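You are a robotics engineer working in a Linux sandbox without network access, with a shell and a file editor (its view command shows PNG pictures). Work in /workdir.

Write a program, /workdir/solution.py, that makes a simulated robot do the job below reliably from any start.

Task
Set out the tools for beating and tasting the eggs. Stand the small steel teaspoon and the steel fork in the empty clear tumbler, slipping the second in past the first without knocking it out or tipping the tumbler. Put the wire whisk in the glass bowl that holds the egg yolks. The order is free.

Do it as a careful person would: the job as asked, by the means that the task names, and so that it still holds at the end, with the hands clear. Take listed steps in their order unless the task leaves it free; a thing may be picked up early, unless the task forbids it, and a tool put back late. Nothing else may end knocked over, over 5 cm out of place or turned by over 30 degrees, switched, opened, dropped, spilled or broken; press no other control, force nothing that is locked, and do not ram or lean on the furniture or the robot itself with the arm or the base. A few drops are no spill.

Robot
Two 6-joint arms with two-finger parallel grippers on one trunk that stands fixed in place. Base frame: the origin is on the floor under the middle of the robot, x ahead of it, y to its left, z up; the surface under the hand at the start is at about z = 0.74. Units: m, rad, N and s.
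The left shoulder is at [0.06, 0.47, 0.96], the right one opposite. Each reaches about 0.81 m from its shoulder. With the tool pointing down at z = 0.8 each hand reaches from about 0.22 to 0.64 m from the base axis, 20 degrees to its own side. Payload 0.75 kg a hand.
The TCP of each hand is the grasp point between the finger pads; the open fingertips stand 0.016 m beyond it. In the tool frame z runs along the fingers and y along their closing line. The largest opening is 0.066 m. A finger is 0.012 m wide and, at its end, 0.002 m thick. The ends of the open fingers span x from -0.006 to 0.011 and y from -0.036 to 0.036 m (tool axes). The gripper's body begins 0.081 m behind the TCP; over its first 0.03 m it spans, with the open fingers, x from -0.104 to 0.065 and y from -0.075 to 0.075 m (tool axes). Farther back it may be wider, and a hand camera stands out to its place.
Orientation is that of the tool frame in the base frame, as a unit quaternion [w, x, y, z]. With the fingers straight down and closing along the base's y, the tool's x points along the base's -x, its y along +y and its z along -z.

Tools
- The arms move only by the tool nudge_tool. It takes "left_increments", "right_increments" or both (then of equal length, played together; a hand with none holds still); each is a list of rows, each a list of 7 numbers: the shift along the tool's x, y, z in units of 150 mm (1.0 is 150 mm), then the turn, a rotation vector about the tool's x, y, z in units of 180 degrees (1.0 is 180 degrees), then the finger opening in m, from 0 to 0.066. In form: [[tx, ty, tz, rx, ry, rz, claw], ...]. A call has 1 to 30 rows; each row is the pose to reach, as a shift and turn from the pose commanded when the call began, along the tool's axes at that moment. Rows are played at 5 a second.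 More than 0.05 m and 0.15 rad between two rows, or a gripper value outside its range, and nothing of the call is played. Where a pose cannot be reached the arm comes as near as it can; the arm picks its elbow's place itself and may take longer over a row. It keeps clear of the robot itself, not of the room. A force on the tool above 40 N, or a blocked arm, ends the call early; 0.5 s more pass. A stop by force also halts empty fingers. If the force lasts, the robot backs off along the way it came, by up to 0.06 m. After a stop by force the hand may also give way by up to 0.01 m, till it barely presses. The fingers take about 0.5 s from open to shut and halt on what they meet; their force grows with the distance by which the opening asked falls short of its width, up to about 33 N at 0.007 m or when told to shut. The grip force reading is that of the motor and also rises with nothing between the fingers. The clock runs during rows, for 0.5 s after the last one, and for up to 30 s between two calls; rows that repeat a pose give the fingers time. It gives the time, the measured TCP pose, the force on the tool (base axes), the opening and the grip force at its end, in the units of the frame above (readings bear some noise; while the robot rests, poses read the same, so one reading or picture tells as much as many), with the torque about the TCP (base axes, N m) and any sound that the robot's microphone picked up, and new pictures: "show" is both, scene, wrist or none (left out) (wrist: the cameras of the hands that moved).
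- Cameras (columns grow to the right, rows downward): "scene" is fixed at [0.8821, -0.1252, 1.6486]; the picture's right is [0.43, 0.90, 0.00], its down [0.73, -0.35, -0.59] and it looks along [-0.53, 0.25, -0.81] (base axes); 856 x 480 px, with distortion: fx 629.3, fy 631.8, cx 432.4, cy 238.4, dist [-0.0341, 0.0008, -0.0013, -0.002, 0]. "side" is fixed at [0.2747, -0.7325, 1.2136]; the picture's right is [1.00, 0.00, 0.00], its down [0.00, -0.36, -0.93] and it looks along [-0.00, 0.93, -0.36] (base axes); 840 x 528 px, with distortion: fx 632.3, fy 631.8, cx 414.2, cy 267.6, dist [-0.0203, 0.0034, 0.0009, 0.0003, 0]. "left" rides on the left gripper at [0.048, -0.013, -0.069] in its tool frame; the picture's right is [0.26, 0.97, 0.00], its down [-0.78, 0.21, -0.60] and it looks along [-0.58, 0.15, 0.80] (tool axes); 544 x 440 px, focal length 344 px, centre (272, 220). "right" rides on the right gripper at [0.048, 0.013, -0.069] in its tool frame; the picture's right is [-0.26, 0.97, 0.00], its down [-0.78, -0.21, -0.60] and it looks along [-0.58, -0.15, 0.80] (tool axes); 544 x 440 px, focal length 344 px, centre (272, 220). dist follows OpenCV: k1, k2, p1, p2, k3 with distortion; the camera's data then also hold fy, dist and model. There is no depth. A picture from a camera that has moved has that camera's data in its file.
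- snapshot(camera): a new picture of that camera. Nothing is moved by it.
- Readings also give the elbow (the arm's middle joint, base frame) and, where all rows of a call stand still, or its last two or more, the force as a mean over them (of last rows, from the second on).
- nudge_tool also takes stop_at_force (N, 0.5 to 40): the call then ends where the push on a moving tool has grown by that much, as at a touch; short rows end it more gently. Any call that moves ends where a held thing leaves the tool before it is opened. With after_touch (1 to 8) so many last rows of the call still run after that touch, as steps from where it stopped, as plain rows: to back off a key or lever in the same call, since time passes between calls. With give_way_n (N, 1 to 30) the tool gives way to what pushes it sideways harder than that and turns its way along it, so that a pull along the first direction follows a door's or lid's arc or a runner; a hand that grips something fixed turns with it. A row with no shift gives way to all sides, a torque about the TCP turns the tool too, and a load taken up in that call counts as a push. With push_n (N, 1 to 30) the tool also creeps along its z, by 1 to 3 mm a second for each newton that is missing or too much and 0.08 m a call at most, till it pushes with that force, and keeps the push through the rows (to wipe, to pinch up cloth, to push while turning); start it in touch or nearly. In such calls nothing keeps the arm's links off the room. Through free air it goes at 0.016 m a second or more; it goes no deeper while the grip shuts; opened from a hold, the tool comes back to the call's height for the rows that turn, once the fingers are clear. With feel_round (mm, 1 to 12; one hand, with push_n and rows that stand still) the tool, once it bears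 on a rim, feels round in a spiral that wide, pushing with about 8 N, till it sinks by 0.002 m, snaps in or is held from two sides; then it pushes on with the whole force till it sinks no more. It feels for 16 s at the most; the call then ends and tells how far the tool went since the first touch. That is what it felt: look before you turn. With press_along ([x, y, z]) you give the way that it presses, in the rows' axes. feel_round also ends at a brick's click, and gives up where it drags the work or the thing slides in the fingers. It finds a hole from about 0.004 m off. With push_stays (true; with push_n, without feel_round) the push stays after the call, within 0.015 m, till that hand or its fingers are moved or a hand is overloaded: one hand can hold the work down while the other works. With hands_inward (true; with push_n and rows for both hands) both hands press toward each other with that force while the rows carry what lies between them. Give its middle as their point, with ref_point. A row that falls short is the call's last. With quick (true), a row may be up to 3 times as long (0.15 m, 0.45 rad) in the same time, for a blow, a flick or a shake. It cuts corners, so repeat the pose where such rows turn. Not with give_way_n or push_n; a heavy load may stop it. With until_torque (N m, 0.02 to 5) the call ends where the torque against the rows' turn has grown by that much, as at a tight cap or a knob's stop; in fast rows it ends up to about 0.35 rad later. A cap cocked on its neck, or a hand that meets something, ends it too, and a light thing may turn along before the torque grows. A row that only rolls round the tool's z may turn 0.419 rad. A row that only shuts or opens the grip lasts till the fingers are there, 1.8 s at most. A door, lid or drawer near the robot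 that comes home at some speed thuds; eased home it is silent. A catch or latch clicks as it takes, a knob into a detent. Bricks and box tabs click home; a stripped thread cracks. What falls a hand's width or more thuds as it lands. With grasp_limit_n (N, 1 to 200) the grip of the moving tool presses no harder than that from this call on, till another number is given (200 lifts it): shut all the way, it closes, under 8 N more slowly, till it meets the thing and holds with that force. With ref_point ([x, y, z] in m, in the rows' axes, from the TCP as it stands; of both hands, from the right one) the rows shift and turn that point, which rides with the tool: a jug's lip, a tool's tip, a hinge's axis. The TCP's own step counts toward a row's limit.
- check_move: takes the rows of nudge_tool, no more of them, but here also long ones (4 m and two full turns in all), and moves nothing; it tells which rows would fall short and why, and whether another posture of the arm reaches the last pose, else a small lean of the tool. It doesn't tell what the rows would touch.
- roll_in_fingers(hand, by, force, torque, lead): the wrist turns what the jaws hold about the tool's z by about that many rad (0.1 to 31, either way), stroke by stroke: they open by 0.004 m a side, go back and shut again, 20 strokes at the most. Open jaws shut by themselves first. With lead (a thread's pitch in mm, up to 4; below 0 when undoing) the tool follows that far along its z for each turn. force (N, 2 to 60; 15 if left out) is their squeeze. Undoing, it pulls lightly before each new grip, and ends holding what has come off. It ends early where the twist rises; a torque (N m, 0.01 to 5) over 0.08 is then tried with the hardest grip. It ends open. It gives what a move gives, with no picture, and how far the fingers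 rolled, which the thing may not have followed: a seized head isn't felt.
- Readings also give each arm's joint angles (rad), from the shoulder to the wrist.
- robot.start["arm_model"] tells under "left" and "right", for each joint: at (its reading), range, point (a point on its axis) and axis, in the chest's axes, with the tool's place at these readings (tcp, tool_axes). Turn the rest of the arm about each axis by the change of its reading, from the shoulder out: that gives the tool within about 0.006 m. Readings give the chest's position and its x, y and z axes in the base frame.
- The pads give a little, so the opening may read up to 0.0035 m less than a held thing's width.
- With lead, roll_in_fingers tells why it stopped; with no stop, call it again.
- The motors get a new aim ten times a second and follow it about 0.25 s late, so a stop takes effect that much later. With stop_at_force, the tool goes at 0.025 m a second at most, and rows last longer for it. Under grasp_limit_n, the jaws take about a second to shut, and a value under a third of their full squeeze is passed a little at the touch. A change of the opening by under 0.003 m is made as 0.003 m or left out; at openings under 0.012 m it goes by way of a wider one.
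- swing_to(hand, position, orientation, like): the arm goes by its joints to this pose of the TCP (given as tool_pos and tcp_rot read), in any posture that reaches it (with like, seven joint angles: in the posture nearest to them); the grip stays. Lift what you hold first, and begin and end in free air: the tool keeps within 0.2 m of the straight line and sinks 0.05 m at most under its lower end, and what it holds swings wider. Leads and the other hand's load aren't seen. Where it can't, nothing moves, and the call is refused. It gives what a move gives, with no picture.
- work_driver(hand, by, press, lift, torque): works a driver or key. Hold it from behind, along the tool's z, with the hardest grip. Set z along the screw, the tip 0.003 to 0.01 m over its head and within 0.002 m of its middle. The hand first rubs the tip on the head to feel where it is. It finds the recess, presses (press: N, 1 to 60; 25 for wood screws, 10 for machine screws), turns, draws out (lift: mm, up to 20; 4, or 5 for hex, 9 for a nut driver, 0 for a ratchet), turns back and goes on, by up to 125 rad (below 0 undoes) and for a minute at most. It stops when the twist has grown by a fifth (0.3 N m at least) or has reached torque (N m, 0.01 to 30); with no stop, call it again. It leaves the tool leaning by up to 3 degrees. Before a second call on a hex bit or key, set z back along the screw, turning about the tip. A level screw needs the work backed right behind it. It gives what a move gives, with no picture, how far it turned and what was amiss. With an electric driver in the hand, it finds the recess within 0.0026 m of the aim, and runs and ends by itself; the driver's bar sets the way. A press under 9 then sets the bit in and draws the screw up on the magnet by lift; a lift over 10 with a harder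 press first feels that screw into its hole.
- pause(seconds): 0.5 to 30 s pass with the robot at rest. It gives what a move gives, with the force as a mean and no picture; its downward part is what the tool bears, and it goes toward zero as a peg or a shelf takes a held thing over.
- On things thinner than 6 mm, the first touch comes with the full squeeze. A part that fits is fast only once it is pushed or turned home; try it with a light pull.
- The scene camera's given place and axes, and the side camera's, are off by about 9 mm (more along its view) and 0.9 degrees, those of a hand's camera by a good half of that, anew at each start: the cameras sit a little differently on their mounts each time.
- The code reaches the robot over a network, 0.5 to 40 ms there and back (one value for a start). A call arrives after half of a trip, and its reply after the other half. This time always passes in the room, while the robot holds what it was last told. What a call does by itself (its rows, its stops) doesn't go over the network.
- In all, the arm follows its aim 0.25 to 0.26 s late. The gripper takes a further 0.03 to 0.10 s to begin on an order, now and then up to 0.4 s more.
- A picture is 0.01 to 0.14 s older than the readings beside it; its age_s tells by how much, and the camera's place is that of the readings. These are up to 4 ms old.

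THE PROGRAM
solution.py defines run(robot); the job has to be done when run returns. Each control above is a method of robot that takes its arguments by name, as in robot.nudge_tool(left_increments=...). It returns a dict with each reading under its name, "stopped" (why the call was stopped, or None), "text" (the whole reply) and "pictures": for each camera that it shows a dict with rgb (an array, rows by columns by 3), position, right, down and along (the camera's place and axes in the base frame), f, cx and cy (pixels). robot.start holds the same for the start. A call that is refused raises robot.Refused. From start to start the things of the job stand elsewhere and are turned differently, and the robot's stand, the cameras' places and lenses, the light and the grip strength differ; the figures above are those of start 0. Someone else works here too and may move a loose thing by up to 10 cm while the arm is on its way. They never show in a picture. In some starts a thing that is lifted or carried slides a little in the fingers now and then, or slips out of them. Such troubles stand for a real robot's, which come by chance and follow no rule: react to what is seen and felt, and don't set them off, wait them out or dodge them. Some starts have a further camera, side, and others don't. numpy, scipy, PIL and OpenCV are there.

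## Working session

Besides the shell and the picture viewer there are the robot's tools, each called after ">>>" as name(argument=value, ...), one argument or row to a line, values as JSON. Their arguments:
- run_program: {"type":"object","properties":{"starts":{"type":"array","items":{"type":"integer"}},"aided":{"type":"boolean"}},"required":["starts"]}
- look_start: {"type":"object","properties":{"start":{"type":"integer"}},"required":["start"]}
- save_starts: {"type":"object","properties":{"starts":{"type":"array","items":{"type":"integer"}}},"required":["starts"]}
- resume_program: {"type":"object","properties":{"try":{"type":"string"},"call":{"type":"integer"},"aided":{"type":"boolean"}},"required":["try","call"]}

Start 0 reads:
time: 0.0
left_tool_pos: [0.3065, 0.1779, 1.1023]
left_tcp_rot: [-0.004, 0.0, 1.0, 0.004]
left_ft_force: [0.5, -0.2, -0.2]
left_torque: [-0.02, -0.02, 0.02]
left_grip_width: 0.066
left_grip_force: 0.0
left_joint angles: [0.869, 0.098, 0.0, 1.309, 0.002, 1.747, 0.869]
left_elbow: [0.117, 0.402, 1.253]
right_tool_pos: [0.2783, -0.083, 1.0749]
right_tcp_rot: [-0.003, 0.0, 1.0, -0.006]
right_ft_force: [0.0, -1.1, -0.5]
right_torque: [-0.01, 0.02, -0.01]
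right_grip_width: 0.066
right_grip_force: 0.1
right_joint angles: [1.058, 0.319, 0.0, 1.089, 0.0, 1.747, 1.058]
right_elbow: [0.1341, -0.339, 1.2261]
chest position: [0.0, -0.0002, 0.9601]
chest axes: [[1.0, 0.0, 0.0], [0.0, 1.0, 0.0], [0.0, 0.0, 1.0]]
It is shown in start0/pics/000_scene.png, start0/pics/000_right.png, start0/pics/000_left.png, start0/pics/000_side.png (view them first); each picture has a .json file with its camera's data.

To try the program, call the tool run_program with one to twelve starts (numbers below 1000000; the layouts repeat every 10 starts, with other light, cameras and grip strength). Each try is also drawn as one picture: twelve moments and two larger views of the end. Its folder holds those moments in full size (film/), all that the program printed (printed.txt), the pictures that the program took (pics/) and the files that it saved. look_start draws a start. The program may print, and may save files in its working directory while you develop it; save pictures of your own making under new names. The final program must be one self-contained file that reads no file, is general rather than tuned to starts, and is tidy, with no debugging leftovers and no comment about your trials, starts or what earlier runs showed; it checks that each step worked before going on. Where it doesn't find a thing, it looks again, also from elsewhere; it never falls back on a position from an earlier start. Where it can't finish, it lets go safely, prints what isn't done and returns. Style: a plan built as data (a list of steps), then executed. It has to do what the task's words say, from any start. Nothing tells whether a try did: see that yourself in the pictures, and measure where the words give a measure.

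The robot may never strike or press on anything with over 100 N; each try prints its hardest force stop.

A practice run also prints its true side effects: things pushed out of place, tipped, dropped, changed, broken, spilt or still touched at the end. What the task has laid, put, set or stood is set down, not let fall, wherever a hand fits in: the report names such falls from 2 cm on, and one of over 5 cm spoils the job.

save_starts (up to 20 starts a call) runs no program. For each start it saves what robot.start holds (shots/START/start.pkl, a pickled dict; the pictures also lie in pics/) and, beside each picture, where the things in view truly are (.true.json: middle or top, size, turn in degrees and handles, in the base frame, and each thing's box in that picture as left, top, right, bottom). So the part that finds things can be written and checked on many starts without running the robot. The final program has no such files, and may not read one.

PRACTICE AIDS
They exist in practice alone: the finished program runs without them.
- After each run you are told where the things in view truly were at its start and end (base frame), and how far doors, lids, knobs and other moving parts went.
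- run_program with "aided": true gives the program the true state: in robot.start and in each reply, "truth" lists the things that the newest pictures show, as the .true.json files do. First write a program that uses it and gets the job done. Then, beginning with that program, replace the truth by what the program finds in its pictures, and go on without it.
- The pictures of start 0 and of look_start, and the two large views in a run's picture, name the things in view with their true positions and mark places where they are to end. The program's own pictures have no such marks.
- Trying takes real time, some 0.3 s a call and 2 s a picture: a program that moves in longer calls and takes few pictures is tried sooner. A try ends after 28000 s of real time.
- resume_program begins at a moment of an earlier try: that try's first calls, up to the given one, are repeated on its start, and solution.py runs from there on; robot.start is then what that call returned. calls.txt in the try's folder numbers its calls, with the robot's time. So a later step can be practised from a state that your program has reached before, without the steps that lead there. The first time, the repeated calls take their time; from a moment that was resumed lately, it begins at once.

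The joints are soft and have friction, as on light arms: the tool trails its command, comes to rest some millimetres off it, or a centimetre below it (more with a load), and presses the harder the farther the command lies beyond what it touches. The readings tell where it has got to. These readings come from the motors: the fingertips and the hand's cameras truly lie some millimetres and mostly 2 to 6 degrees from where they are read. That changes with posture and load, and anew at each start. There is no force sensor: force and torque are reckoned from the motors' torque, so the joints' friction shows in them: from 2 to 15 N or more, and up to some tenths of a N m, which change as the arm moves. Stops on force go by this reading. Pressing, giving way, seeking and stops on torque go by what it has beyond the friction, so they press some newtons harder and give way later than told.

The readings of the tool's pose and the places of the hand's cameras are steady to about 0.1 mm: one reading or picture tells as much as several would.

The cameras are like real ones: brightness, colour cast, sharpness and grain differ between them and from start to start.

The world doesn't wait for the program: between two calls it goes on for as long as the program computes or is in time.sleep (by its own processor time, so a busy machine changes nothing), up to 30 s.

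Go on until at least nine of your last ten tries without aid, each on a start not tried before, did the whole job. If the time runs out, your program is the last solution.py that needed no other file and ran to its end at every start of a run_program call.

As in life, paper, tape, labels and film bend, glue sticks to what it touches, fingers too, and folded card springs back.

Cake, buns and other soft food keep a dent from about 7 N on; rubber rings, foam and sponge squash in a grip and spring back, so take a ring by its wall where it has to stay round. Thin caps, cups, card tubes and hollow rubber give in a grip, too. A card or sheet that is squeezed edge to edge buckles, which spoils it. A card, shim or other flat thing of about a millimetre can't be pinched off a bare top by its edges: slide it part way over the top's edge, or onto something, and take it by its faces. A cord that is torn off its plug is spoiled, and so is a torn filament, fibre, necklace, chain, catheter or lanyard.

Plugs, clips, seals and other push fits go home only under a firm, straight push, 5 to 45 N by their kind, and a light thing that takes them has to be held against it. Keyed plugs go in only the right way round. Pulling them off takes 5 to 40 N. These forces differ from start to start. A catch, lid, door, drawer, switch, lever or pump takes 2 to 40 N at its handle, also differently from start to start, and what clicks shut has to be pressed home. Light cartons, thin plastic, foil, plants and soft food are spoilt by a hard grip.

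```bash
cd /workdir; ls -laR . | head -50; cat start0/pics/*.json; nproc; python3 -c "import cv2, scipy, numpy; print(cv2.__version__, scipy.__version__, numpy.__version__)"; pip list 2>/dev/null
```

```text
.:
total 16
drwxr-xr-x  4 agent agent 4096 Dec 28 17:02 .
drwxr-xr-x 22 root  root  4096 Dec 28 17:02 ..
drwxr-xr-x  2 agent agent 4096 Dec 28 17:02 pics
drwxr-xr-x  3 agent agent 4096 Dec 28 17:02 start0

./pics:
total 8
drwxr-xr-x 2 agent agent 4096 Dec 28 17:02 .
drwxr-xr-x 4 agent agent 4096 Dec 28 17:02 ..

./start0:
total 12
drwxr-xr-x 3 agent agent 4096 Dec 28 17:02 .
drwxr-xr-x 4 agent agent 4096 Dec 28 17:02 ..
drwxr-xr-x 2 agent agent 4096 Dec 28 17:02 pics

./start0/pics:
total 2004
drwxr-xr-x 2 agent agent   4096 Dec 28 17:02 .
drwxr-xr-x 3 agent agent   4096 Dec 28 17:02 ..
-rw-r--r-- 1 agent agent    197 Jan  1  1970 000_left.json
-rw-r--r-- 1 agent agent 348741 Jan  1  1970 000_left.png
-rw-r--r-- 1 agent agent    200 Jan  1  1970 000_right.json
-rw-r--r-- 1 agent agent 359706 Jan  1  1970 000_right.png
-rw-r--r-- 1 agent agent    276 Jan  1  1970 000_scene.json
-rw-r--r-- 1 agent agent 541445 Jan  1  1970 000_scene.png
-rw-r--r-- 1 agent agent    273 Jan  1  1970 000_side.json
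-rw-r--r-- 1 agent agent 766993 Jan  1  1970 000_side.png
{"position": [0.2601, 0.1646, 1.1721], "right": [-0.2554, 0.9668, 0.0111], "down": [0.7802, 0.1993, 0.5928], "along": [0.571, 0.1601, -0.8052], "f": 344.3, "cx": 272.0, "cy": 220.0, "age_s": 0.019}{"position": [0.2309, -0.0702, 1.1441], "right": [0.2567, 0.9665, -0.0117], "down": [0.7781, -0.1994, 0.5956], "along": [0.5733, -0.162, -0.8032], "f": 344.3, "cx": 272.0, "cy": 220.0, "age_s": 0.033}{"position": [0.8821, -0.1252, 1.6486], "right": [0.4297, 0.903, 0.0], "down": [0.7282, -0.3465, -0.5913], "along": [-0.5339, 0.2541, -0.8065], "f": 629.3, "cx": 432.4, "cy": 238.4, "fy": 631.8, "dist": [-0.0341, 0.0008, -0.0013, -0.002, 0], "model": "radial", "age_s": 0.079}{"position": [0.2747, -0.7325, 1.2136], "right": [1.0, 0.0015, 0.0], "down": [0.0005, -0.3613, -0.9325], "along": [-0.0014, 0.9325, -0.3613], "f": 632.3, "cx": 414.2, "cy": 267.6, "fy": 631.8, "dist": [-0.0203, 0.0034, 0.0009, 0.0003, 0], "model": "radial", "age_s": 0.075}2
4.12.0 1.16.1 2.3.5
```

View /workdir/start0/pics/000_scene.png

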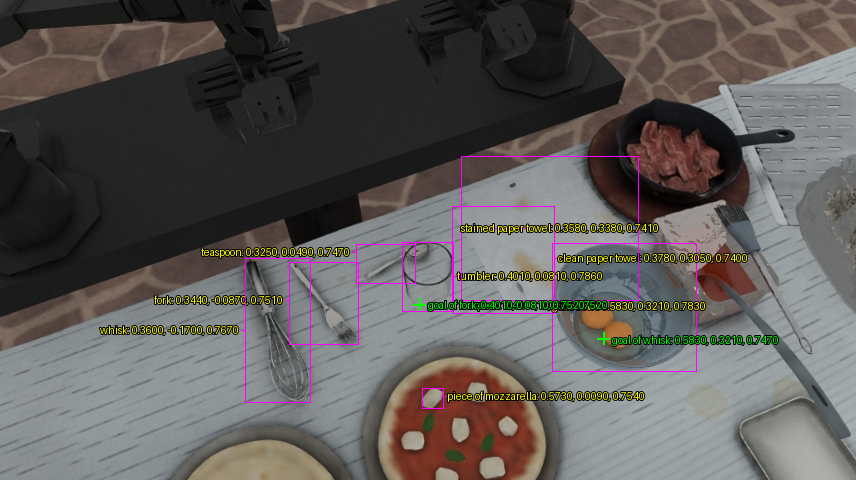

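View /workdir/start0/pics/000_right.png

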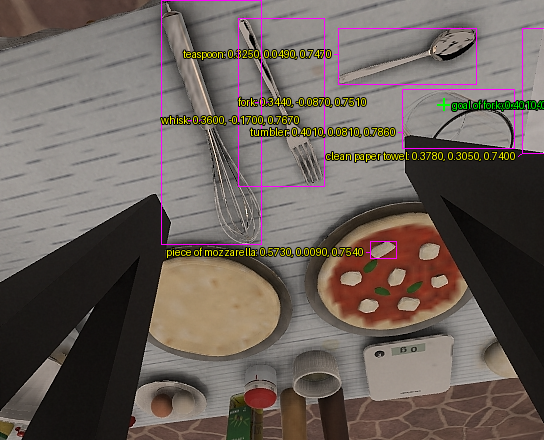

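View /workdir/start0/pics/000_left.png

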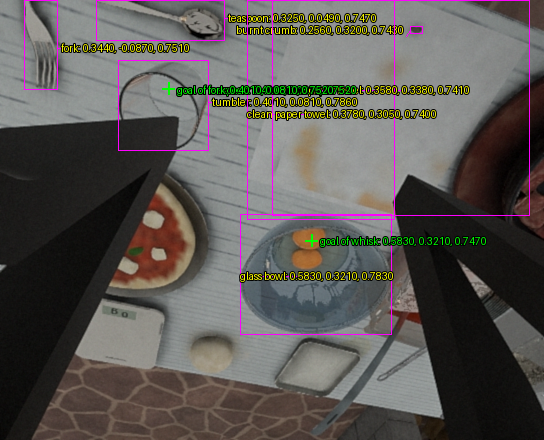

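View /workdir/start0/pics/000_side.png

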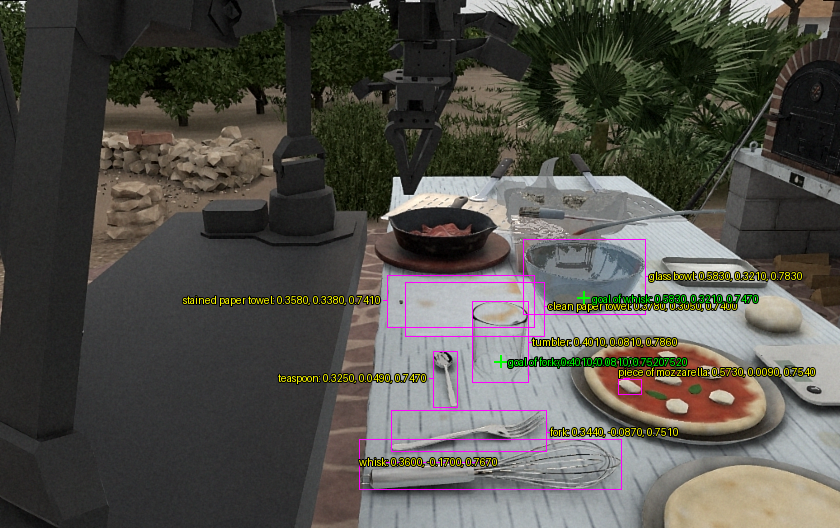

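>>> save_starts(
  starts=[0,1,2,3,4,5,6,7,8,9,10,11,12,13,14,15,16,17,18,19],
)

```text
shots/0: start.pkl, pics/000_scene.true.json, pics/000_right.true.json, pics/000_left.true.json, pics/000_side.true.json
shots/1: start.pkl, pics/000_scene.true.json, pics/000_right.true.json, pics/000_left.true.json, pics/000_side.true.json
shots/2: start.pkl, pics/000_scene.true.json, pics/000_right.true.json, pics/000_left.true.json, pics/000_side.true.json
shots/3: start.pkl, pics/000_scene.true.json, pics/000_right.true.json, pics/000_left.true.json, pics/000_side.true.json
shots/4: start.pkl, pics/000_scene.true.json, pics/000_right.true.json, pics/000_left.true.json, pics/000_side.true.json
shots/5: start.pkl, pics/000_scene.true.json, pics/000_right.true.json, pics/000_left.true.json, pics/000_side.true.json
shots/6: start.pkl, pics/000_scene.true.json, pics/000_right.true.json, pics/000_left.true.json, pics/000_side.true.json
shots/7: start.pkl, pics/000_scene.true.json, pics/000_right.true.json, pics/000_left.true.json, pics/000_side.true.json
shots/8: start.pkl, pics/000_scene.true.json, pics/000_right.true.json, pics/000_left.true.json, pics/000_side.true.json
shots/9: start.pkl, pics/000_scene.true.json, pics/000_right.true.json, pics/000_left.true.json, pics/000_side.true.json
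shots/10: start.pkl, pics/000_scene.true.json, pics/000_right.true.json, pics/000_left.true.json, pics/000_side.true.json
shots/11: start.pkl, pics/000_scene.true.json, pics/000_right.true.json, pics/000_left.true.json, pics/000_side.true.json
shots/12: start.pkl, pics/000_scene.true.json, pics/000_right.true.json, pics/000_left.true.json, pics/000_side.true.json
shots/13: start.pkl, pics/000_scene.true.json, pics/000_right.true.json, pics/000_left.true.json, pics/000_side.true.json
shots/14: start.pkl, pics/000_scene.true.json, pics/000_right.true.json, pics/000_left.true.json, pics/000_side.true.json
shots/15: start.pkl, pics/000_scene.true.json, pics/000_right.true.json, pics/000_left.true.json, pics/000_side.true.json
shots/16: start.pkl, pics/000_scene.true.json, pics/000_right.true.json, pics/000_left.true.json, pics/000_side.true.json
shots/17: start.pkl, pics/000_scene.true.json, pics/000_right.true.json, pics/000_left.true.json, pics/000_side.true.json
shots/18: start.pkl, pics/000_scene.true.json, pics/000_right.true.json, pics/000_left.true.json, pics/000_side.true.json
shots/19: start.pkl, pics/000_scene.true.json, pics/000_right.true.json, pics/000_left.true.json, pics/000_side.true.json
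```

```bash
cd /workdir; ls -la shots/0 shots/0/pics; ls shots/*/pics | head -80; cat shots/0/pics/000_scene.true.json; echo; python3 -c "
import pickle
s=pickle.load(open('shots/0/start.pkl','rb'))
for k,v in s.items():
    if k=='pictures':
        for c,p in v.items(): print(c,{kk:(vv.shape if kk=='rgb' else vv) for kk,vv in p.items()})
    else: print(k,':',v)
"
```

```text
shots/0:
total 3924
drwxr-xr-x  3 agent agent    4096 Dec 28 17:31 .
drwxr-xr-x 22 agent agent    4096 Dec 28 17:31 ..
drwxr-xr-x  2 agent agent    4096 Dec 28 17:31 pics
-rw-r--r--  1 agent agent 4004616 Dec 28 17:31 start.pkl

shots/0/pics:
total 2008
drwxr-xr-x 2 agent agent   4096 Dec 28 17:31 .
drwxr-xr-x 3 agent agent   4096 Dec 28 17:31 ..
-rw-r--r-- 1 agent agent    197 Jan  1  1970 000_left.json
-rw-r--r-- 1 agent agent 347998 Jan  1  1970 000_left.png
-rw-r--r-- 1 agent agent   1987 Jan  1  1970 000_left.true.json
-rw-r--r-- 1 agent agent    200 Jan  1  1970 000_right.json
-rw-r--r-- 1 agent agent 354290 Jan  1  1970 000_right.png
-rw-r--r-- 1 agent agent   1967 Jan  1  1970 000_right.true.json
-rw-r--r-- 1 agent agent    276 Jan  1  1970 000_scene.json
-rw-r--r-- 1 agent agent 537614 Jan  1  1970 000_scene.png
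-rw-r--r-- 1 agent agent   2032 Jan  1  1970 000_scene.true.json
-rw-r--r-- 1 agent agent    273 Jan  1  1970 000_side.json
-rw-r--r-- 1 agent agent 768861 Jan  1  1970 000_side.png
-rw-r--r-- 1 agent agent   2032 Jan  1  1970 000_side.true.json
shots/0/pics:
000_left.json
000_left.png
000_left.true.json
000_right.json
000_right.png
000_right.true.json
000_scene.json
000_scene.png
000_scene.true.json
000_side.json
000_side.png
000_side.true.json

shots/1/pics:
000_left.json
000_left.png
000_left.true.json
000_right.json
000_right.png
000_right.true.json
000_scene.json
000_scene.png
000_scene.true.json
000_side.json
000_side.png
000_side.true.json

shots/10/pics:
000_left.json
000_left.png
000_left.true.json
000_right.json
000_right.png
000_right.true.json
000_scene.json
000_scene.png
000_scene.true.json
000_side.json
000_side.png
000_side.true.json

shots/11/pics:
000_left.json
000_left.png
000_left.true.json
000_right.json
000_right.png
000_right.true.json
000_scene.json
000_scene.png
000_scene.true.json
000_side.json
000_side.png
000_side.true.json

shots/12/pics:
000_left.json
000_left.png
000_left.true.json
000_right.json
000_right.png
000_right.true.json
000_scene.json
000_scene.png
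000_scene.true.json
000_side.json
000_side.png
000_side.true.json

shots/13/pics:
000_left.json
000_left.png
000_left.true.json
000_right.json
000_right.png
000_right.true.json
000_scene.json
000_scene.png
000_scene.true.json
{"time_s": 0.0, "things": [{"name": "teaspoon", "centre": [0.325, 0.049, 0.747], "size": [0.14, 0.029, 0.014], "yaw": 95.0, "tilt": 0, "foot_top_z": [0.74, 0.754], "handles": [[0.327, 0.03, 0.747]], "box": [356, 244, 415, 283]}, {"name": "tumbler", "top": [0.401, 0.081, 0.752], "size": [0.049, 0.049], "yaw": 4.0}, {"name": "fork", "centre": [0.344, -0.087, 0.751], "size": [0.195, 0.025, 0.022], "yaw": 12.0, "tilt": 0, "foot_top_z": [0.74, 0.762], "handles": [[0.317, -0.093, 0.747]], "box": [289, 262, 358, 344]}, {"name": "whisk", "centre": [0.36, -0.17, 0.767], "size": [0.289, 0.056, 0.053], "yaw": 0.0, "tilt": 0, "foot_top_z": [0.74, 0.793], "handles": [[0.28, -0.172, 0.754]], "box": [245, 258, 310, 402]}, {"name": "glass bowl", "centre": [0.583, 0.321, 0.783], "size": [0.208, 0.205, 0.085], "yaw": 0.0, "tilt": 0, "foot_top_z": [0.74, 0.825], "box": [552, 243, 696, 371]}, {"name": "tumbler", "centre": [0.401, 0.081, 0.786], "size": [0.08, 0.078, 0.092], "yaw": 4.0, "tilt": 0, "foot_top_z": [0.74, 0.832], "box": [402, 242, 453, 311]}, {"name": "burnt crumb", "centre": [0.256, 0.32, 0.743], "size": [0.014, 0.006, 0.004], "yaw": 95.0, "tilt": 1, "foot_top_z": [0.741, 0.745]}, {"name": "clean paper towel", "centre": [0.378, 0.305, 0.74], "corners": [[0.492, 0.42, 0.74], [0.264, 0.42, 0.74], [0.264, 0.19, 0.74], [0.492, 0.19, 0.74]], "top_z": 0.74, "own_corners": [[0.264, 0.19, 0.74], [0.492, 0.19, 0.74], [0.492, 0.42, 0.74], [0.264, 0.42, 0.74]], "lies_open": 1.0, "box": [452, 206, 554, 313]}, {"name": "stained paper towel", "centre": [0.358, 0.338, 0.741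], "corners": [[0.482, 0.453, 0.74], [0.23, 0.451, 0.74], [0.233, 0.223, 0.74], [0.483, 0.225, 0.741]], "top_z": 0.749, "own_corners": [[0.233, 0.223, 0.74], [0.483, 0.225, 0.741], [0.482, 0.453, 0.74], [0.23, 0.451, 0.74]], "lies_open": 1.0, "box": [461, 156, 638, 300]}, {"name": "piece of mozzarella", "centre": [0.573, 0.009, 0.754], "size": [0.035, 0.021, 0.005], "yaw": 114.0, "tilt": 0, "foot_top_z": [0.751, 0.756], "box": [422, 388, 443, 408]}]}
stopped : None
text : time: 0.0
left_tool_pos: [0.3065, 0.1779, 1.1023]
left_tcp_rot: [-0.004, 0.0, 1.0, 0.004]
left_ft_force: [0.5, -0.2, -0.2]
left_torque: [-0.02, -0.02, 0.02]
left_grip_width: 0.066
left_grip_force: 0.0
left_joint angles: [0.869, 0.098, 0.0, 1.309, 0.002, 1.747, 0.869]
left_elbow: [0.117, 0.402, 1.253]
right_tool_pos: [0.2783, -0.083, 1.0749]
right_tcp_rot: [-0.003, 0.0, 1.0, -0.006]
right_ft_force: [0.0, -1.1, -0.5]
right_torque: [-0.01, 0.02, -0.01]
right_grip_width: 0.066
right_grip_force: 0.1
right_joint angles: [1.058, 0.319, 0.0, 1.089, 0.0, 1.747, 1.058]
right_elbow: [0.1341, -0.339, 1.2261]
chest position: [0.0, -0.0002, 0.9601]
chest axes: [[1.0, 0.0, 0.0], [0.0, 1.0, 0.0], [0.0, 0.0, 1.0]]
time : 0.0
left_tool_pos : [0.3065, 0.1779, 1.1023]
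left_tcp_rot : [-0.004, 0.0, 1.0, 0.004]
left_ft_force : [0.5, -0.2, -0.2]
left_torque : [-0.02, -0.02, 0.02]
left_grip_width : 0.066
left_grip_force : 0.0
left_joint angles : [0.869, 0.098, 0.0, 1.309, 0.002, 1.747, 0.869]
left_elbow : [0.117, 0.402, 1.253]
right_tool_pos : [0.2783, -0.083, 1.0749]
right_tcp_rot : [-0.003, 0.0, 1.0, -0.006]
right_ft_force : [0.0, -1.1, -0.5]
right_torque : [-0.01, 0.02, -0.01]
right_grip_width : 0.066
right_grip_force : 0.1
right_joint angles : [1.058, 0.319, 0.0, 1.089, 0.0, 1.747, 1.058]
right_elbow : [0.1341, -0.339, 1.2261]
chest position : [0.0, -0.0002, 0.9601]
chest axes : [[1.0, 0.0, 0.0], [0.0, 1.0, 0.0], [0.0, 0.0, 1.0]]
scene {'position': array([ 0.8821, -0.1252,  1.6486]), 'right': array([0.4297, 0.903 , 0.    ]), 'down': array([ 0.7282, -0.3465, -0.5913]), 'along': array([-0.5339,  0.2541, -0.8065]), 'f': 629.3, 'cx': 432.4, 'cy': 238.4, 'fy': 631.8, 'dist': array([-0.0341,  0.0008, -0.0013, -0.002 ,  0.    ]), 'model': 'radial', 'age_s': 0.079, 'rgb': (480, 856, 3)}
right {'position': array([ 0.2309, -0.0702,  1.1441]), 'right': array([ 0.2567,  0.9665, -0.0117]), 'down': array([ 0.7781, -0.1994,  0.5956]), 'along': array([ 0.5733, -0.162 , -0.8032]), 'f': 344.3, 'cx': 272.0, 'cy': 220.0, 'age_s': 0.033, 'rgb': (440, 544, 3)}
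left {'position': array([0.2601, 0.1646, 1.1721]), 'right': array([-0.2554,  0.9668,  0.0111]), 'down': array([0.7802, 0.1993, 0.5928]), 'along': array([ 0.571 ,  0.1601, -0.8052]), 'f': 344.3, 'cx': 272.0, 'cy': 220.0, 'age_s': 0.019, 'rgb': (440, 544, 3)}
side {'position': array([ 0.2747, -0.7325,  1.2136]), 'right': array([1.    , 0.0015, 0.    ]), 'down': array([ 5.000e-04, -3.613e-01, -9.325e-01]), 'along': array([-0.0014,  0.9325, -0.3613]), 'f': 632.3, 'cx': 414.2, 'cy': 267.6, 'fy': 631.8, 'dist': array([-0.0203,  0.0034,  0.0009,  0.0003,  0.    ]), 'model': 'radial', 'age_s': 0.075, 'rgb': (528, 840, 3)}
arm_model : {'left': {'at': [0.86935, 0.09791, 0.00017, 1.309, 0.00122, 1.74742, 0.86865], 'range': [[-3.05433, 3.05433], [-1.81514, 1.22173], [0.0, 0.0], [0.03491, 3.10669], [-3.05433, 3.05433], [-1.8326, 2.19911], [-3.05433, 3.05433]], 'point': [[0.06, 0.47, -0.048], [0.06, 0.47, 0.0], [0.06, 0.47, 0.0], [0.1172, 0.4023, 0.2927], [0.2445, 0.2516, 0.3254], [0.3081, 0.1762, 0.3417], [0.3072, 0.1772, 0.237]], 'axis': [[0.0, 0.0, -1.0], [0.7639, 0.6453, 0.0], [0.0, 0.0, 0.0], [0.7639, 0.6453, 0.0], [-0.6366, 0.7537, -0.1632], [0.7641, 0.6451, -0.0012], [0.0091, -0.0089, 0.9999]], 'slides': [False, False, False, False, False, False, False], 'tcp': [0.3064, 0.178, 0.142], 'tool_axes': [[-1.0, 0.0002, 0.0083], [0.0003, 1.0, 0.0089], [-0.0083, 0.0089, -0.9999]]}, 'right': {'at': [1.05749, 0.31922, 0.0, 1.08891, -0.00035, 1.7462, 1.0568], 'range': [[-3.05433, 3.05433], [-1.81514, 1.22173], [0.0, 0.0], [0.03491, 3.10669], [-3.05433, 3.05433], [-1.8326, 2.19911], [-3.05433, 3.05433]], 'point': [[0.06, -0.47, -0.0481], [0.06, -0.47, 0.0], [0.06, -0.47, 0.0], [0.134, -0.3387, 0.2662], [0.2309, -0.1668, 0.2985], [0.2793, -0.0808, 0.3147], [0.2787, -0.082, 0.21]], 'axis': [[0.0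, 0.0, 1.0], [-0.8712, 0.491, 0.0], [0.0, 0.0, 0.0], [-0.8712, 0.491, 0.0], [0.4845, 0.8597, 0.1618], [-0.8711, 0.491, -0.0004], [-0.006, -0.0114, -0.9999]], 'slides': [False, False, False, False, False, False, False], 'tcp': [0.2782, -0.0831, 0.115], 'tool_axes': [[-1.0, 0.0002, 0.0052], [0.0001, 0.9999, -0.0114], [-0.0052, -0.0114, -0.9999]]}}
```

```bash
cd /workdir; cat > show_truth.py <<'E'
import json,pickle,sys,glob
for s in range(20):
    st=pickle.load(open(f'shots/{s}/start.pkl','rb'))
    th={}
    for f in glob.glob(f'shots/{s}/pics/*.true.json'):
        for t in json.load(open(f))['things']:
            if 'centre' in t: th[t['name']]=t
    print('== start',s,list(st['pictures']), st['left_tool_pos'],st['right_tool_pos'],st['chest position'], st['pictures']['scene']['position'])
    for n in ['teaspoon','fork','whisk','tumbler','glass bowl']:
        t=th.get(n)
        if t: print('  ',n,t['centre'],t['size'],t['yaw'],t['foot_top_z'],t.get('handles'))
    print('   others',[ (n,th[n]['centre']) for n in th if n not in ['teaspoon','fork','whisk','tumbler','glass bowl']])
E
python3 show_truth.py
python3 -c "
from PIL import Image
for k in range(2):
  W=Image.new('RGB',(856*2,480*3))
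  for i in range(6):
    s=k*6+i
    W.paste(Image.open(f'shots/{s}/pics/000_scene.png'),((i%2)*856,(i//2)*480))
  W.save(f'pics/m{k}.png')
"
```

```text
== start 0 ['scene', 'right', 'left', 'side'] [0.3065, 0.1779, 1.1023] [0.2783, -0.083, 1.0749] [0.0, -0.0002, 0.9601] [ 0.8821 -0.1252  1.6486]
   teaspoon [0.325, 0.049, 0.747] [0.14, 0.029, 0.014] 95.0 [0.74, 0.754] [[0.327, 0.03, 0.747]]
   fork [0.344, -0.087, 0.751] [0.195, 0.025, 0.022] 12.0 [0.74, 0.762] [[0.317, -0.093, 0.747]]
   whisk [0.36, -0.17, 0.767] [0.289, 0.056, 0.053] 0.0 [0.74, 0.793] [[0.28, -0.172, 0.754]]
   tumbler [0.401, 0.081, 0.786] [0.08, 0.078, 0.092] 4.0 [0.74, 0.832] None
   glass bowl [0.583, 0.321, 0.783] [0.208, 0.205, 0.085] 0.0 [0.74, 0.825] None
   others [('burnt crumb', [0.256, 0.32, 0.743]), ('clean paper towel', [0.378, 0.305, 0.74]), ('stained paper towel', [0.358, 0.338, 0.741]), ('piece of mozzarella', [0.573, 0.009, 0.754])]
== start 1 ['scene', 'right', 'left', 'side'] [0.3458, 0.0765, 1.0087] [0.3088, -0.1742, 1.0888] [-0.0, 0.0, 0.96] [ 1.1164 -0.1138  1.5774]
   teaspoon [0.4, -0.1, 0.747] [0.14, 0.029, 0.014] 0.0 [0.74, 0.754] [[0.381, -0.1, 0.747]]
   fork [0.321, -0.182, 0.751] [0.195, 0.025, 0.022] -177.0 [0.74, 0.762] [[0.348, -0.18, 0.747]]
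   whisk [0.396, -0.36, 0.767] [0.289, 0.056, 0.053] -100.0 [0.74, 0.793] [[0.408, -0.281, 0.754]]
   tumbler [0.389, 0.024, 0.786] [0.08, 0.078, 0.092] 137.0 [0.74, 0.832] None
   glass bowl [0.583, 0.221, 0.783] [0.208, 0.205, 0.085] 0.0 [0.74, 0.825] None
   others [('clean paper towel', [0.378, 0.205, 0.74]), ('stained paper towel', [0.358, 0.238, 0.741]), ('egg yolk', [0.599, 0.222, 0.749]), ('piece of mozzarella', [0.634, -0.073, 0.754]), ('cling film', [0.537, 0.411, 0.817]), ('basil leaf', [0.604, -0.109, 0.752])]
== start 2 ['scene', 'right', 'left', 'side'] [0.2793, 0.0799, 1.0837] [0.3579, -0.2161, 1.0395] [0.0001, 0.0, 0.9599] [ 0.9295 -0.5492  1.5872]
   teaspoon [0.3, -0.101, 0.747] [0.14, 0.029, 0.014] 103.0 [0.74, 0.754] [[0.304, -0.12, 0.747]]
   fork [0.356, -0.217, 0.751] [0.195, 0.025, 0.022] 90.0 [0.74, 0.762] [[0.356, -0.244, 0.747]]
   whisk [0.29, -0.331, 0.767] [0.289, 0.056, 0.053] -86.0 [0.74, 0.793] [[0.282, -0.251, 0.754]]
   tumbler [0.342, 0.064, 0.786] [0.08, 0.078, 0.092] -62.0 [0.74, 0.832] None
   glass bowl [0.583, 0.271, 0.783] [0.208, 0.205, 0.085] 0.0 [0.74, 0.825] None
   others [('burnt crumb', [0.256, 0.27, 0.743]), ('piece of mozzarella', [0.594, 0.025, 0.754]), ('clean paper towel', [0.378, 0.255, 0.74]), ('basil leaf', [0.604, -0.059, 0.752]), ('stained paper towel', [0.358, 0.288, 0.741]), ('plain pizza base', [0.64, -0.33, 0.75]), ('pizza pan', [0.64, -0.33, 0.747])]
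== start 3 ['scene', 'right', 'left', 'side'] [0.3103, 0.1721, 1.0527] [0.3329, -0.1202, 1.0095] [-0.0002, 0.0, 0.96] [1.152  0.2484 1.4592]
   teaspoon [0.32, -0.009, 0.747] [0.14, 0.029, 0.014] -2.0 [0.74, 0.754] [[0.301, -0.008, 0.747]]
   fork [0.352, -0.078, 0.751] [0.195, 0.025, 0.022] -15.0 [0.74, 0.762] [[0.326, -0.071, 0.747]]
   whisk [0.345, -0.273, 0.767] [0.289, 0.056, 0.053] 30.0 [0.74, 0.793] [[0.276, -0.314, 0.754]]
   tumbler [0.287, 0.132, 0.786] [0.08, 0.078, 0.092] 169.0 [0.74, 0.832] None
   glass bowl [0.583, 0.321, 0.783] [0.208, 0.205, 0.085] 0.0 [0.74, 0.825] None
   others [('clean paper towel', [0.378, 0.305, 0.74]), ('burnt crumb', [0.256, 0.32, 0.743]), ('stained paper towel', [0.358, 0.338, 0.741]), ('piece of mozzarella', [0.634, 0.027, 0.754]), ('basil leaf', [0.604, -0.009, 0.752]), ('egg yolk', [0.557, 0.31, 0.749]), ('margherita pizza', [0.64, 0.025, 0.75])]
== start 4 ['scene', 'right', 'left', 'side'] [0.3386, 0.1047, 1.0093] [0.3111, -0.1701, 1.1085] [-0.0, -0.0001, 0.9599] [ 1.0572 -0.3989  1.4667]
   teaspoon [0.295, -0.004, 0.747] [0.14, 0.029, 0.014] -136.0 [0.74, 0.754] [[0.309, 0.01, 0.747]]
   fork [0.319, -0.126, 0.751] [0.195, 0.025, 0.022] 13.0 [0.74, 0.762] [[0.292, -0.132, 0.747]]
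   whisk [0.32, -0.31, 0.766] [0.289, 0.056, 0.053] -19.0 [0.738, 0.793] [[0.243, -0.286, 0.753]]
   tumbler [0.41, 0.031, 0.786] [0.08, 0.078, 0.092] 86.0 [0.74, 0.832] None
   glass bowl [0.583, 0.271, 0.783] [0.208, 0.205, 0.085] 0.0 [0.74, 0.825] None
   others [('clean paper towel', [0.378, 0.255, 0.74]), ('stained paper towel', [0.358, 0.288, 0.741]), ('piece of mozzarella', [0.659, 0.041, 0.754]), ('egg yolk', [0.599, 0.272, 0.749]), ('basil leaf', [0.604, -0.059, 0.752]), ('margherita pizza', [0.64, -0.025, 0.75])]
== start 5 ['scene', 'right', 'left', 'side'] [0.3371, 0.1077, 1.0099] [0.2694, -0.1061, 1.0808] [0.0001, 0.0002, 0.96] [ 0.8048 -0.3522  1.617 ]
   teaspoon [0.419, -0.021, 0.747] [0.14, 0.029, 0.014] 111.0 [0.74, 0.754] [[0.426, -0.039, 0.747]]
   fork [0.353, -0.142, 0.751] [0.195, 0.025, 0.022] -171.0 [0.74, 0.762] [[0.38, -0.138, 0.747]]
   whisk [0.36, -0.22, 0.767] [0.289, 0.056, 0.053] 0.0 [0.74, 0.793] [[0.28, -0.222, 0.754]]
   tumbler [0.319, 0.069, 0.786] [0.08, 0.078, 0.092] 171.0 [0.74, 0.832] None
   glass bowl [0.583, 0.271, 0.783] [0.208, 0.205, 0.085] 0.0 [0.74, 0.825] None
   others [('clean paper towel', [0.378, 0.255, 0.74]), ('burnt crumb', [0.256, 0.27, 0.743]), ('stained paper towel', [0.358, 0.288, 0.741]), ('piece of mozzarella', [0.659, 0.041, 0.754]), ('egg yolk', [0.599, 0.272, 0.749]), ('basil leaf', [0.604, -0.059, 0.752])]
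== start 6 ['scene', 'right', 'left', 'side'] [0.2798, 0.0791, 1.0669] [0.3113, -0.169, 1.1065] [0.0003, -0.0, 0.9598] [ 0.5892 -0.5727  1.5389]
   teaspoon [0.357, -0.058, 0.747] [0.14, 0.029, 0.014] -160.0 [0.74, 0.754] [[0.375, -0.051, 0.747]]
   fork [0.39, -0.12, 0.751] [0.195, 0.025, 0.022] 0.0 [0.74, 0.762] [[0.363, -0.12, 0.747]]
   whisk [0.36, -0.22, 0.767] [0.289, 0.056, 0.053] 0.0 [0.74, 0.793] [[0.28, -0.222, 0.754]]
   tumbler [0.366, 0.078, 0.786] [0.08, 0.078, 0.092] -123.0 [0.74, 0.832] None
   glass bowl [0.583, 0.271, 0.783] [0.208, 0.205, 0.085] 0.0 [0.74, 0.825] None
   others [('burnt crumb', [0.256, 0.27, 0.743]), ('clean paper towel', [0.378, 0.255, 0.74]), ('stained paper towel', [0.358, 0.288, 0.741]), ('piece of mozzarella', [0.594, 0.025, 0.754])]
== start 7 ['scene', 'right', 'left', 'side'] [0.3366, 0.1104, 1.0095] [0.3633, -0.2069, 1.0375] [-0.0002, 0.0, 0.96] [0.9771 0.0746 1.6136]
   teaspoon [0.407, -0.016, 0.747] [0.14, 0.029, 0.014] -109.0 [0.74, 0.754] [[0.413, 0.002, 0.747]]
   fork [0.357, -0.136, 0.751] [0.195, 0.025, 0.022] -12.0 [0.74, 0.762] [[0.33, -0.13, 0.747]]
   whisk [0.36, -0.22, 0.767] [0.289, 0.056, 0.053] 0.0 [0.74, 0.793] [[0.28, -0.222, 0.754]]
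   tumbler [0.297, 0.044, 0.786] [0.08, 0.078, 0.092] -36.0 [0.74, 0.832] None
   glass bowl [0.583, 0.271, 0.783] [0.208, 0.205, 0.085] 0.0 [0.74, 0.825] None
   others [('clean paper towel', [0.378, 0.255, 0.74]), ('stained paper towel', [0.358, 0.288, 0.741]), ('piece of mozzarella', [0.659, 0.041, 0.754]), ('egg yolk', [0.599, 0.272, 0.749]), ('basil leaf', [0.604, -0.059, 0.752])]
== start 8 ['scene', 'right', 'left', 'side'] [0.2698, 0.1066, 1.066] [0.2637, -0.1193, 1.0842] [-0.0, 0.0002, 0.96] [ 0.9947 -0.5691  1.5673]
   teaspoon [0.396, -0.049, 0.747] [0.14, 0.029, 0.014] 169.0 [0.74, 0.754] [[0.415, -0.053, 0.747]]
   fork [0.44, -0.12, 0.751] [0.195, 0.025, 0.022] 0.0 [0.74, 0.762] [[0.413, -0.12, 0.747]]
   whisk [0.477, -0.342, 0.767] [0.289, 0.056, 0.053] 89.0 [0.74, 0.793] [[0.478, -0.422, 0.754]]
   tumbler [0.417, 0.053, 0.786] [0.08, 0.078, 0.092] 165.0 [0.74, 0.832] None
   glass bowl [0.633, 0.271, 0.783] [0.208, 0.205, 0.085] 0.0 [0.74, 0.825] None
   others [('burnt crumb', [0.306, 0.27, 0.743]), ('clean paper towel', [0.428, 0.255, 0.74]), ('stained paper towel', [0.408, 0.288, 0.741])]
== start 9 ['scene', 'right', 'left', 'side'] [0.3217, 0.148, 1.0099] [0.3255, -0.1402, 1.0603] [0.0001, -0.0001, 0.96] [ 0.8966 -0.2059  1.7609]
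   teaspoon [0.277, 0.008, 0.747] [0.14, 0.029, 0.014] 160.0 [0.74, 0.754] [[0.295, 0.002, 0.747]]
   fork [0.441, -0.133, 0.751] [0.195, 0.025, 0.022] -88.0 [0.74, 0.762] [[0.44, -0.106, 0.747]]
   whisk [0.306, -0.319, 0.767] [0.289, 0.056, 0.053] -84.0 [0.74, 0.793] [[0.295, -0.24, 0.754]]
   tumbler [0.42, 0.05, 0.786] [0.08, 0.078, 0.092] 0.0 [0.74, 0.832] None
   glass bowl [0.583, 0.271, 0.783] [0.208, 0.205, 0.085] 0.0 [0.74, 0.825] None
   others [('clean paper towel', [0.378, 0.255, 0.74]), ('stained paper towel', [0.358, 0.288, 0.741]), ('egg yolk', [0.599, 0.272, 0.749]), ('piece of mozzarella', [0.659, 0.041, 0.754]), ('cling film', [0.537, 0.461, 0.817]), ('basil leaf', [0.604, -0.059, 0.752])]
== start 10 ['scene', 'right', 'left', 'side'] [0.3039, 0.1823, 1.1257] [0.3459, -0.0774, 1.0416] [-0.0001, 0.0, 0.9599] [0.825  0.7391 1.4038]
   teaspoon [0.325, 0.049, 0.747] [0.14, 0.029, 0.014] 95.0 [0.74, 0.754] [[0.327, 0.03, 0.747]]
   fork [0.344, -0.087, 0.751] [0.195, 0.025, 0.022] 12.0 [0.74, 0.762] [[0.317, -0.093, 0.747]]
   whisk [0.36, -0.17, 0.767] [0.289, 0.056, 0.053] 0.0 [0.74, 0.793] [[0.28, -0.172, 0.754]]
   tumbler [0.401, 0.081, 0.786] [0.08, 0.078, 0.092] 4.0 [0.74, 0.832] None
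   glass bowl [0.583, 0.321, 0.783] [0.208, 0.205, 0.085] 0.0 [0.74, 0.825] None
   others [('piece of mozzarella', [0.634, 0.027, 0.754]), ('basil leaf', [0.604, -0.009, 0.752]), ('burnt crumb', [0.256, 0.32, 0.743]), ('clean paper towel', [0.378, 0.305, 0.74]), ('stained paper towel', [0.358, 0.338, 0.741]), ('margherita pizza', [0.64, 0.025, 0.75]), ('pizza pan', [0.64, 0.025, 0.747])]
== start 11 ['scene', 'right', 'left', 'side'] [0.2755, 0.0912, 1.0663] [0.3428, -0.2406, 1.0988] [-0.0, -0.0, 0.9602] [ 1.0202 -0.3594  1.626 ]
   teaspoon [0.4, -0.1, 0.747] [0.14, 0.029, 0.014] 0.0 [0.74, 0.754] [[0.381, -0.1, 0.747]]
   fork [0.321, -0.182, 0.751] [0.195, 0.025, 0.022] -177.0 [0.74, 0.762] [[0.348, -0.18, 0.747]]
   whisk [0.396, -0.36, 0.767] [0.289, 0.056, 0.053] -100.0 [0.74, 0.793] [[0.408, -0.281, 0.754]]
   tumbler [0.389, 0.024, 0.786] [0.08, 0.078, 0.092] 137.0 [0.74, 0.832] None
   glass bowl [0.583, 0.221, 0.783] [0.208, 0.205, 0.085] 0.0 [0.74, 0.825] None
   others [('burnt crumb', [0.256, 0.22, 0.743]), ('clean paper towel', [0.378, 0.205, 0.74]), ('stained paper towel', [0.358, 0.238, 0.741]), ('piece of mozzarella', [0.573, -0.091, 0.754]), ('egg yolk', [0.557, 0.21, 0.749])]
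== start 12 ['scene', 'right', 'left', 'side'] [0.3482, 0.0653, 1.0091] [0.376, -0.1828, 1.0103] [-0.0001, 0.0, 0.96] [ 0.9046 -0.2153  1.7591]
   teaspoon [0.3, -0.101, 0.747] [0.14, 0.029, 0.014] 103.0 [0.74, 0.754] [[0.304, -0.12, 0.747]]
   fork [0.356, -0.217, 0.751] [0.195, 0.025, 0.022] 90.0 [0.74, 0.762] [[0.356, -0.244, 0.747]]
   whisk [0.29, -0.331, 0.767] [0.289, 0.056, 0.053] -86.0 [0.74, 0.793] [[0.282, -0.251, 0.754]]
   tumbler [0.342, 0.064, 0.786] [0.08, 0.078, 0.092] -62.0 [0.74, 0.832] None
   glass bowl [0.583, 0.271, 0.783] [0.208, 0.205, 0.085] 0.0 [0.74, 0.825] None
   others [('clean paper towel', [0.378, 0.255, 0.74]), ('stained paper towel', [0.358, 0.288, 0.741]), ('piece of mozzarella', [0.634, -0.023, 0.754]), ('basil leaf', [0.604, -0.059, 0.752]), ('egg yolk', [0.557, 0.26, 0.749]), ('plain pizza base', [0.64, -0.33, 0.75]), ('pizza pan', [0.64, -0.33, 0.747])]
== start 13 ['scene', 'right', 'left', 'side'] [0.3757, 0.1849, 1.0109] [0.3314, -0.1248, 1.0099] [0.0, -0.0001, 0.96] [1.0968 0.0043 1.5758]
   teaspoon [0.32, -0.009, 0.747] [0.14, 0.029, 0.014] -2.0 [0.74, 0.754] [[0.301, -0.008, 0.747]]
   fork [0.352, -0.078, 0.751] [0.195, 0.025, 0.022] -15.0 [0.74, 0.762] [[0.326, -0.071, 0.747]]
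   whisk [0.345, -0.273, 0.767] [0.289, 0.056, 0.053] 30.0 [0.74, 0.793] [[0.276, -0.314, 0.754]]
   tumbler [0.287, 0.132, 0.786] [0.08, 0.078, 0.092] 169.0 [0.74, 0.832] None
   glass bowl [0.583, 0.321, 0.783] [0.208, 0.205, 0.085] 0.0 [0.74, 0.825] None
   others [('clean paper towel', [0.378, 0.305, 0.74]), ('stained paper towel', [0.358, 0.338, 0.741]), ('egg yolk', [0.599, 0.322, 0.749]), ('piece of mozzarella', [0.634, 0.027, 0.754]), ('basil leaf', [0.604, -0.009, 0.752])]
== start 14 ['scene', 'right', 'left', 'side'] [0.3277, 0.1351, 1.049] [0.2621, -0.1243, 1.0867] [-0.0002, -0.0, 0.96] [ 0.6242 -0.7215  1.5215]
   teaspoon [0.295, -0.004, 0.747] [0.14, 0.029, 0.014] -136.0 [0.74, 0.754] [[0.309, 0.01, 0.747]]
   fork [0.319, -0.126, 0.751] [0.195, 0.025, 0.022] 13.0 [0.74, 0.762] [[0.292, -0.132, 0.747]]
   whisk [0.32, -0.31, 0.766] [0.289, 0.056, 0.053] -19.0 [0.738, 0.793] [[0.243, -0.286, 0.753]]
   tumbler [0.41, 0.031, 0.786] [0.08, 0.078, 0.092] 86.0 [0.74, 0.832] None
   glass bowl [0.583, 0.271, 0.783] [0.208, 0.205, 0.085] 0.0 [0.74, 0.825] None
   others [('clean paper towel', [0.378, 0.255, 0.74]), ('burnt crumb', [0.256, 0.27, 0.743]), ('stained paper towel', [0.358, 0.288, 0.741]), ('egg yolk', [0.599, 0.272, 0.749]), ('piece of mozzarella', [0.573, -0.041, 0.754]), ('cling film', [0.537, 0.461, 0.817]), ('basil leaf', [0.604, -0.059, 0.752])]
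== start 15 ['scene', 'right', 'left', 'side'] [0.3356, 0.1123, 1.0096] [0.3644, -0.2046, 1.0354] [0.0001, 0.0001, 0.96] [1.0629 0.0306 1.5236]
   teaspoon [0.419, -0.021, 0.747] [0.14, 0.029, 0.014] 111.0 [0.74, 0.754] [[0.426, -0.039, 0.747]]
   fork [0.353, -0.142, 0.751] [0.195, 0.025, 0.022] -171.0 [0.74, 0.762] [[0.38, -0.138, 0.747]]
   whisk [0.36, -0.22, 0.767] [0.289, 0.056, 0.053] 0.0 [0.74, 0.793] [[0.28, -0.222, 0.754]]
   tumbler [0.319, 0.069, 0.786] [0.08, 0.078, 0.092] 171.0 [0.74, 0.832] None
   glass bowl [0.583, 0.271, 0.783] [0.208, 0.205, 0.085] 0.0 [0.74, 0.825] None
   others [('clean paper towel', [0.378, 0.255, 0.74]), ('burnt crumb', [0.256, 0.27, 0.743]), ('stained paper towel', [0.358, 0.288, 0.741]), ('egg yolk', [0.599, 0.272, 0.749]), ('piece of mozzarella', [0.62, -0.091, 0.754]), ('basil leaf', [0.604, -0.059, 0.752]), ('plain pizza base', [0.64, -0.33, 0.75])]
== start 16 ['scene', 'right', 'left', 'side'] [0.336, 0.1122, 1.0096] [0.274, -0.0946, 1.084] [-0.0001, 0.0, 0.9601] [ 0.6011 -0.8713  1.7366]
   teaspoon [0.357, -0.058, 0.747] [0.14, 0.029, 0.014] -160.0 [0.74, 0.754] [[0.375, -0.051, 0.747]]
   fork [0.39, -0.12, 0.751] [0.195, 0.025, 0.022] 0.0 [0.74, 0.762] [[0.363, -0.12, 0.747]]
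   whisk [0.36, -0.22, 0.767] [0.289, 0.056, 0.053] 0.0 [0.74, 0.793] [[0.28, -0.222, 0.754]]
   tumbler [0.366, 0.078, 0.786] [0.08, 0.078, 0.092] -123.0 [0.74, 0.832] None
   glass bowl [0.583, 0.271, 0.783] [0.208, 0.205, 0.085] 0.0 [0.74, 0.825] None
   others [('clean paper towel', [0.378, 0.255, 0.74]), ('burnt crumb', [0.256, 0.27, 0.743]), ('stained paper towel', [0.358, 0.288, 0.741]), ('egg yolk', [0.599, 0.272, 0.749]), ('piece of mozzarella', [0.659, 0.041, 0.754]), ('basil leaf', [0.604, -0.059, 0.752])]
== start 17 ['scene', 'right', 'left', 'side'] [0.3747, 0.1858, 1.0103] [0.3186, -0.1538, 1.0705] [0.0001, 0.0001, 0.9599] [ 1.4477 -0.0151  1.5758]
   teaspoon [0.407, -0.016, 0.747] [0.14, 0.029, 0.014] -109.0 [0.74, 0.754] [[0.413, 0.002, 0.747]]
   fork [0.357, -0.136, 0.751] [0.195, 0.025, 0.022] -12.0 [0.74, 0.762] [[0.33, -0.13, 0.747]]
   whisk [0.36, -0.22, 0.767] [0.289, 0.056, 0.053] 0.0 [0.74, 0.793] [[0.28, -0.222, 0.754]]
   tumbler [0.297, 0.044, 0.786] [0.08, 0.078, 0.092] -36.0 [0.74, 0.832] None
   glass bowl [0.583, 0.271, 0.783] [0.208, 0.205, 0.085] 0.0 [0.74, 0.825] None
   others [('clean paper towel', [0.378, 0.255, 0.74]), ('stained paper towel', [0.358, 0.288, 0.741]), ('burnt crumb', [0.256, 0.27, 0.743]), ('egg yolk', [0.599, 0.272, 0.749]), ('cling film', [0.537, 0.461, 0.817]), ('piece of mozzarella', [0.659, 0.041, 0.754]), ('bacon rasher', [0.33, 0.507, 0.764])]
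== start 18 ['scene', 'right', 'left', 'side'] [0.3266, 0.1375, 1.0096] [0.3122, -0.1668, 1.1117] [0.0001, -0.0001, 0.9598] [0.8989 0.3635 1.7028]
   teaspoon [0.396, -0.049, 0.747] [0.14, 0.029, 0.014] 169.0 [0.74, 0.754] [[0.415, -0.053, 0.747]]
   fork [0.44, -0.12, 0.751] [0.195, 0.025, 0.022] 0.0 [0.74, 0.762] [[0.413, -0.12, 0.747]]
   whisk [0.477, -0.342, 0.767] [0.289, 0.056, 0.053] 89.0 [0.74, 0.793] [[0.478, -0.422, 0.754]]
   tumbler [0.417, 0.053, 0.786] [0.08, 0.078, 0.092] 165.0 [0.74, 0.832] None
   glass bowl [0.633, 0.271, 0.783] [0.208, 0.205, 0.085] 0.0 [0.74, 0.825] None
   others [('burnt crumb', [0.306, 0.27, 0.743]), ('clean paper towel', [0.428, 0.255, 0.74]), ('stained paper towel', [0.408, 0.288, 0.741]), ('egg yolk', [0.649, 0.272, 0.749]), ('piece of mozzarella', [0.623, -0.041, 0.754]), ('cling film', [0.587, 0.461, 0.817]), ('bacon rasher', [0.38, 0.507, 0.764])]
== start 19 ['scene', 'right', 'left', 'side'] [0.34, 0.0987, 1.009] [0.2607, -0.128, 1.0738] [0.0001, -0.0001, 0.9602] [ 0.3926 -0.8662  1.5071]
   teaspoon [0.277, 0.008, 0.747] [0.14, 0.029, 0.014] 160.0 [0.74, 0.754] [[0.295, 0.002, 0.747]]
   fork [0.441, -0.133, 0.751] [0.195, 0.025, 0.022] -88.0 [0.74, 0.762] [[0.44, -0.106, 0.747]]
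   whisk [0.306, -0.319, 0.767] [0.289, 0.056, 0.053] -84.0 [0.74, 0.793] [[0.295, -0.24, 0.754]]
   tumbler [0.42, 0.05, 0.786] [0.08, 0.078, 0.092] 0.0 [0.74, 0.832] None
   glass bowl [0.583, 0.271, 0.783] [0.208, 0.205, 0.085] 0.0 [0.74, 0.825] None
   others [('clean paper towel', [0.378, 0.255, 0.74]), ('stained paper towel', [0.358, 0.288, 0.741]), ('piece of mozzarella', [0.659, 0.041, 0.754]), ('egg yolk', [0.599, 0.272, 0.749]), ('basil leaf', [0.604, -0.059, 0.752]), ('margherita pizza', [0.64, -0.025, 0.75])]
```

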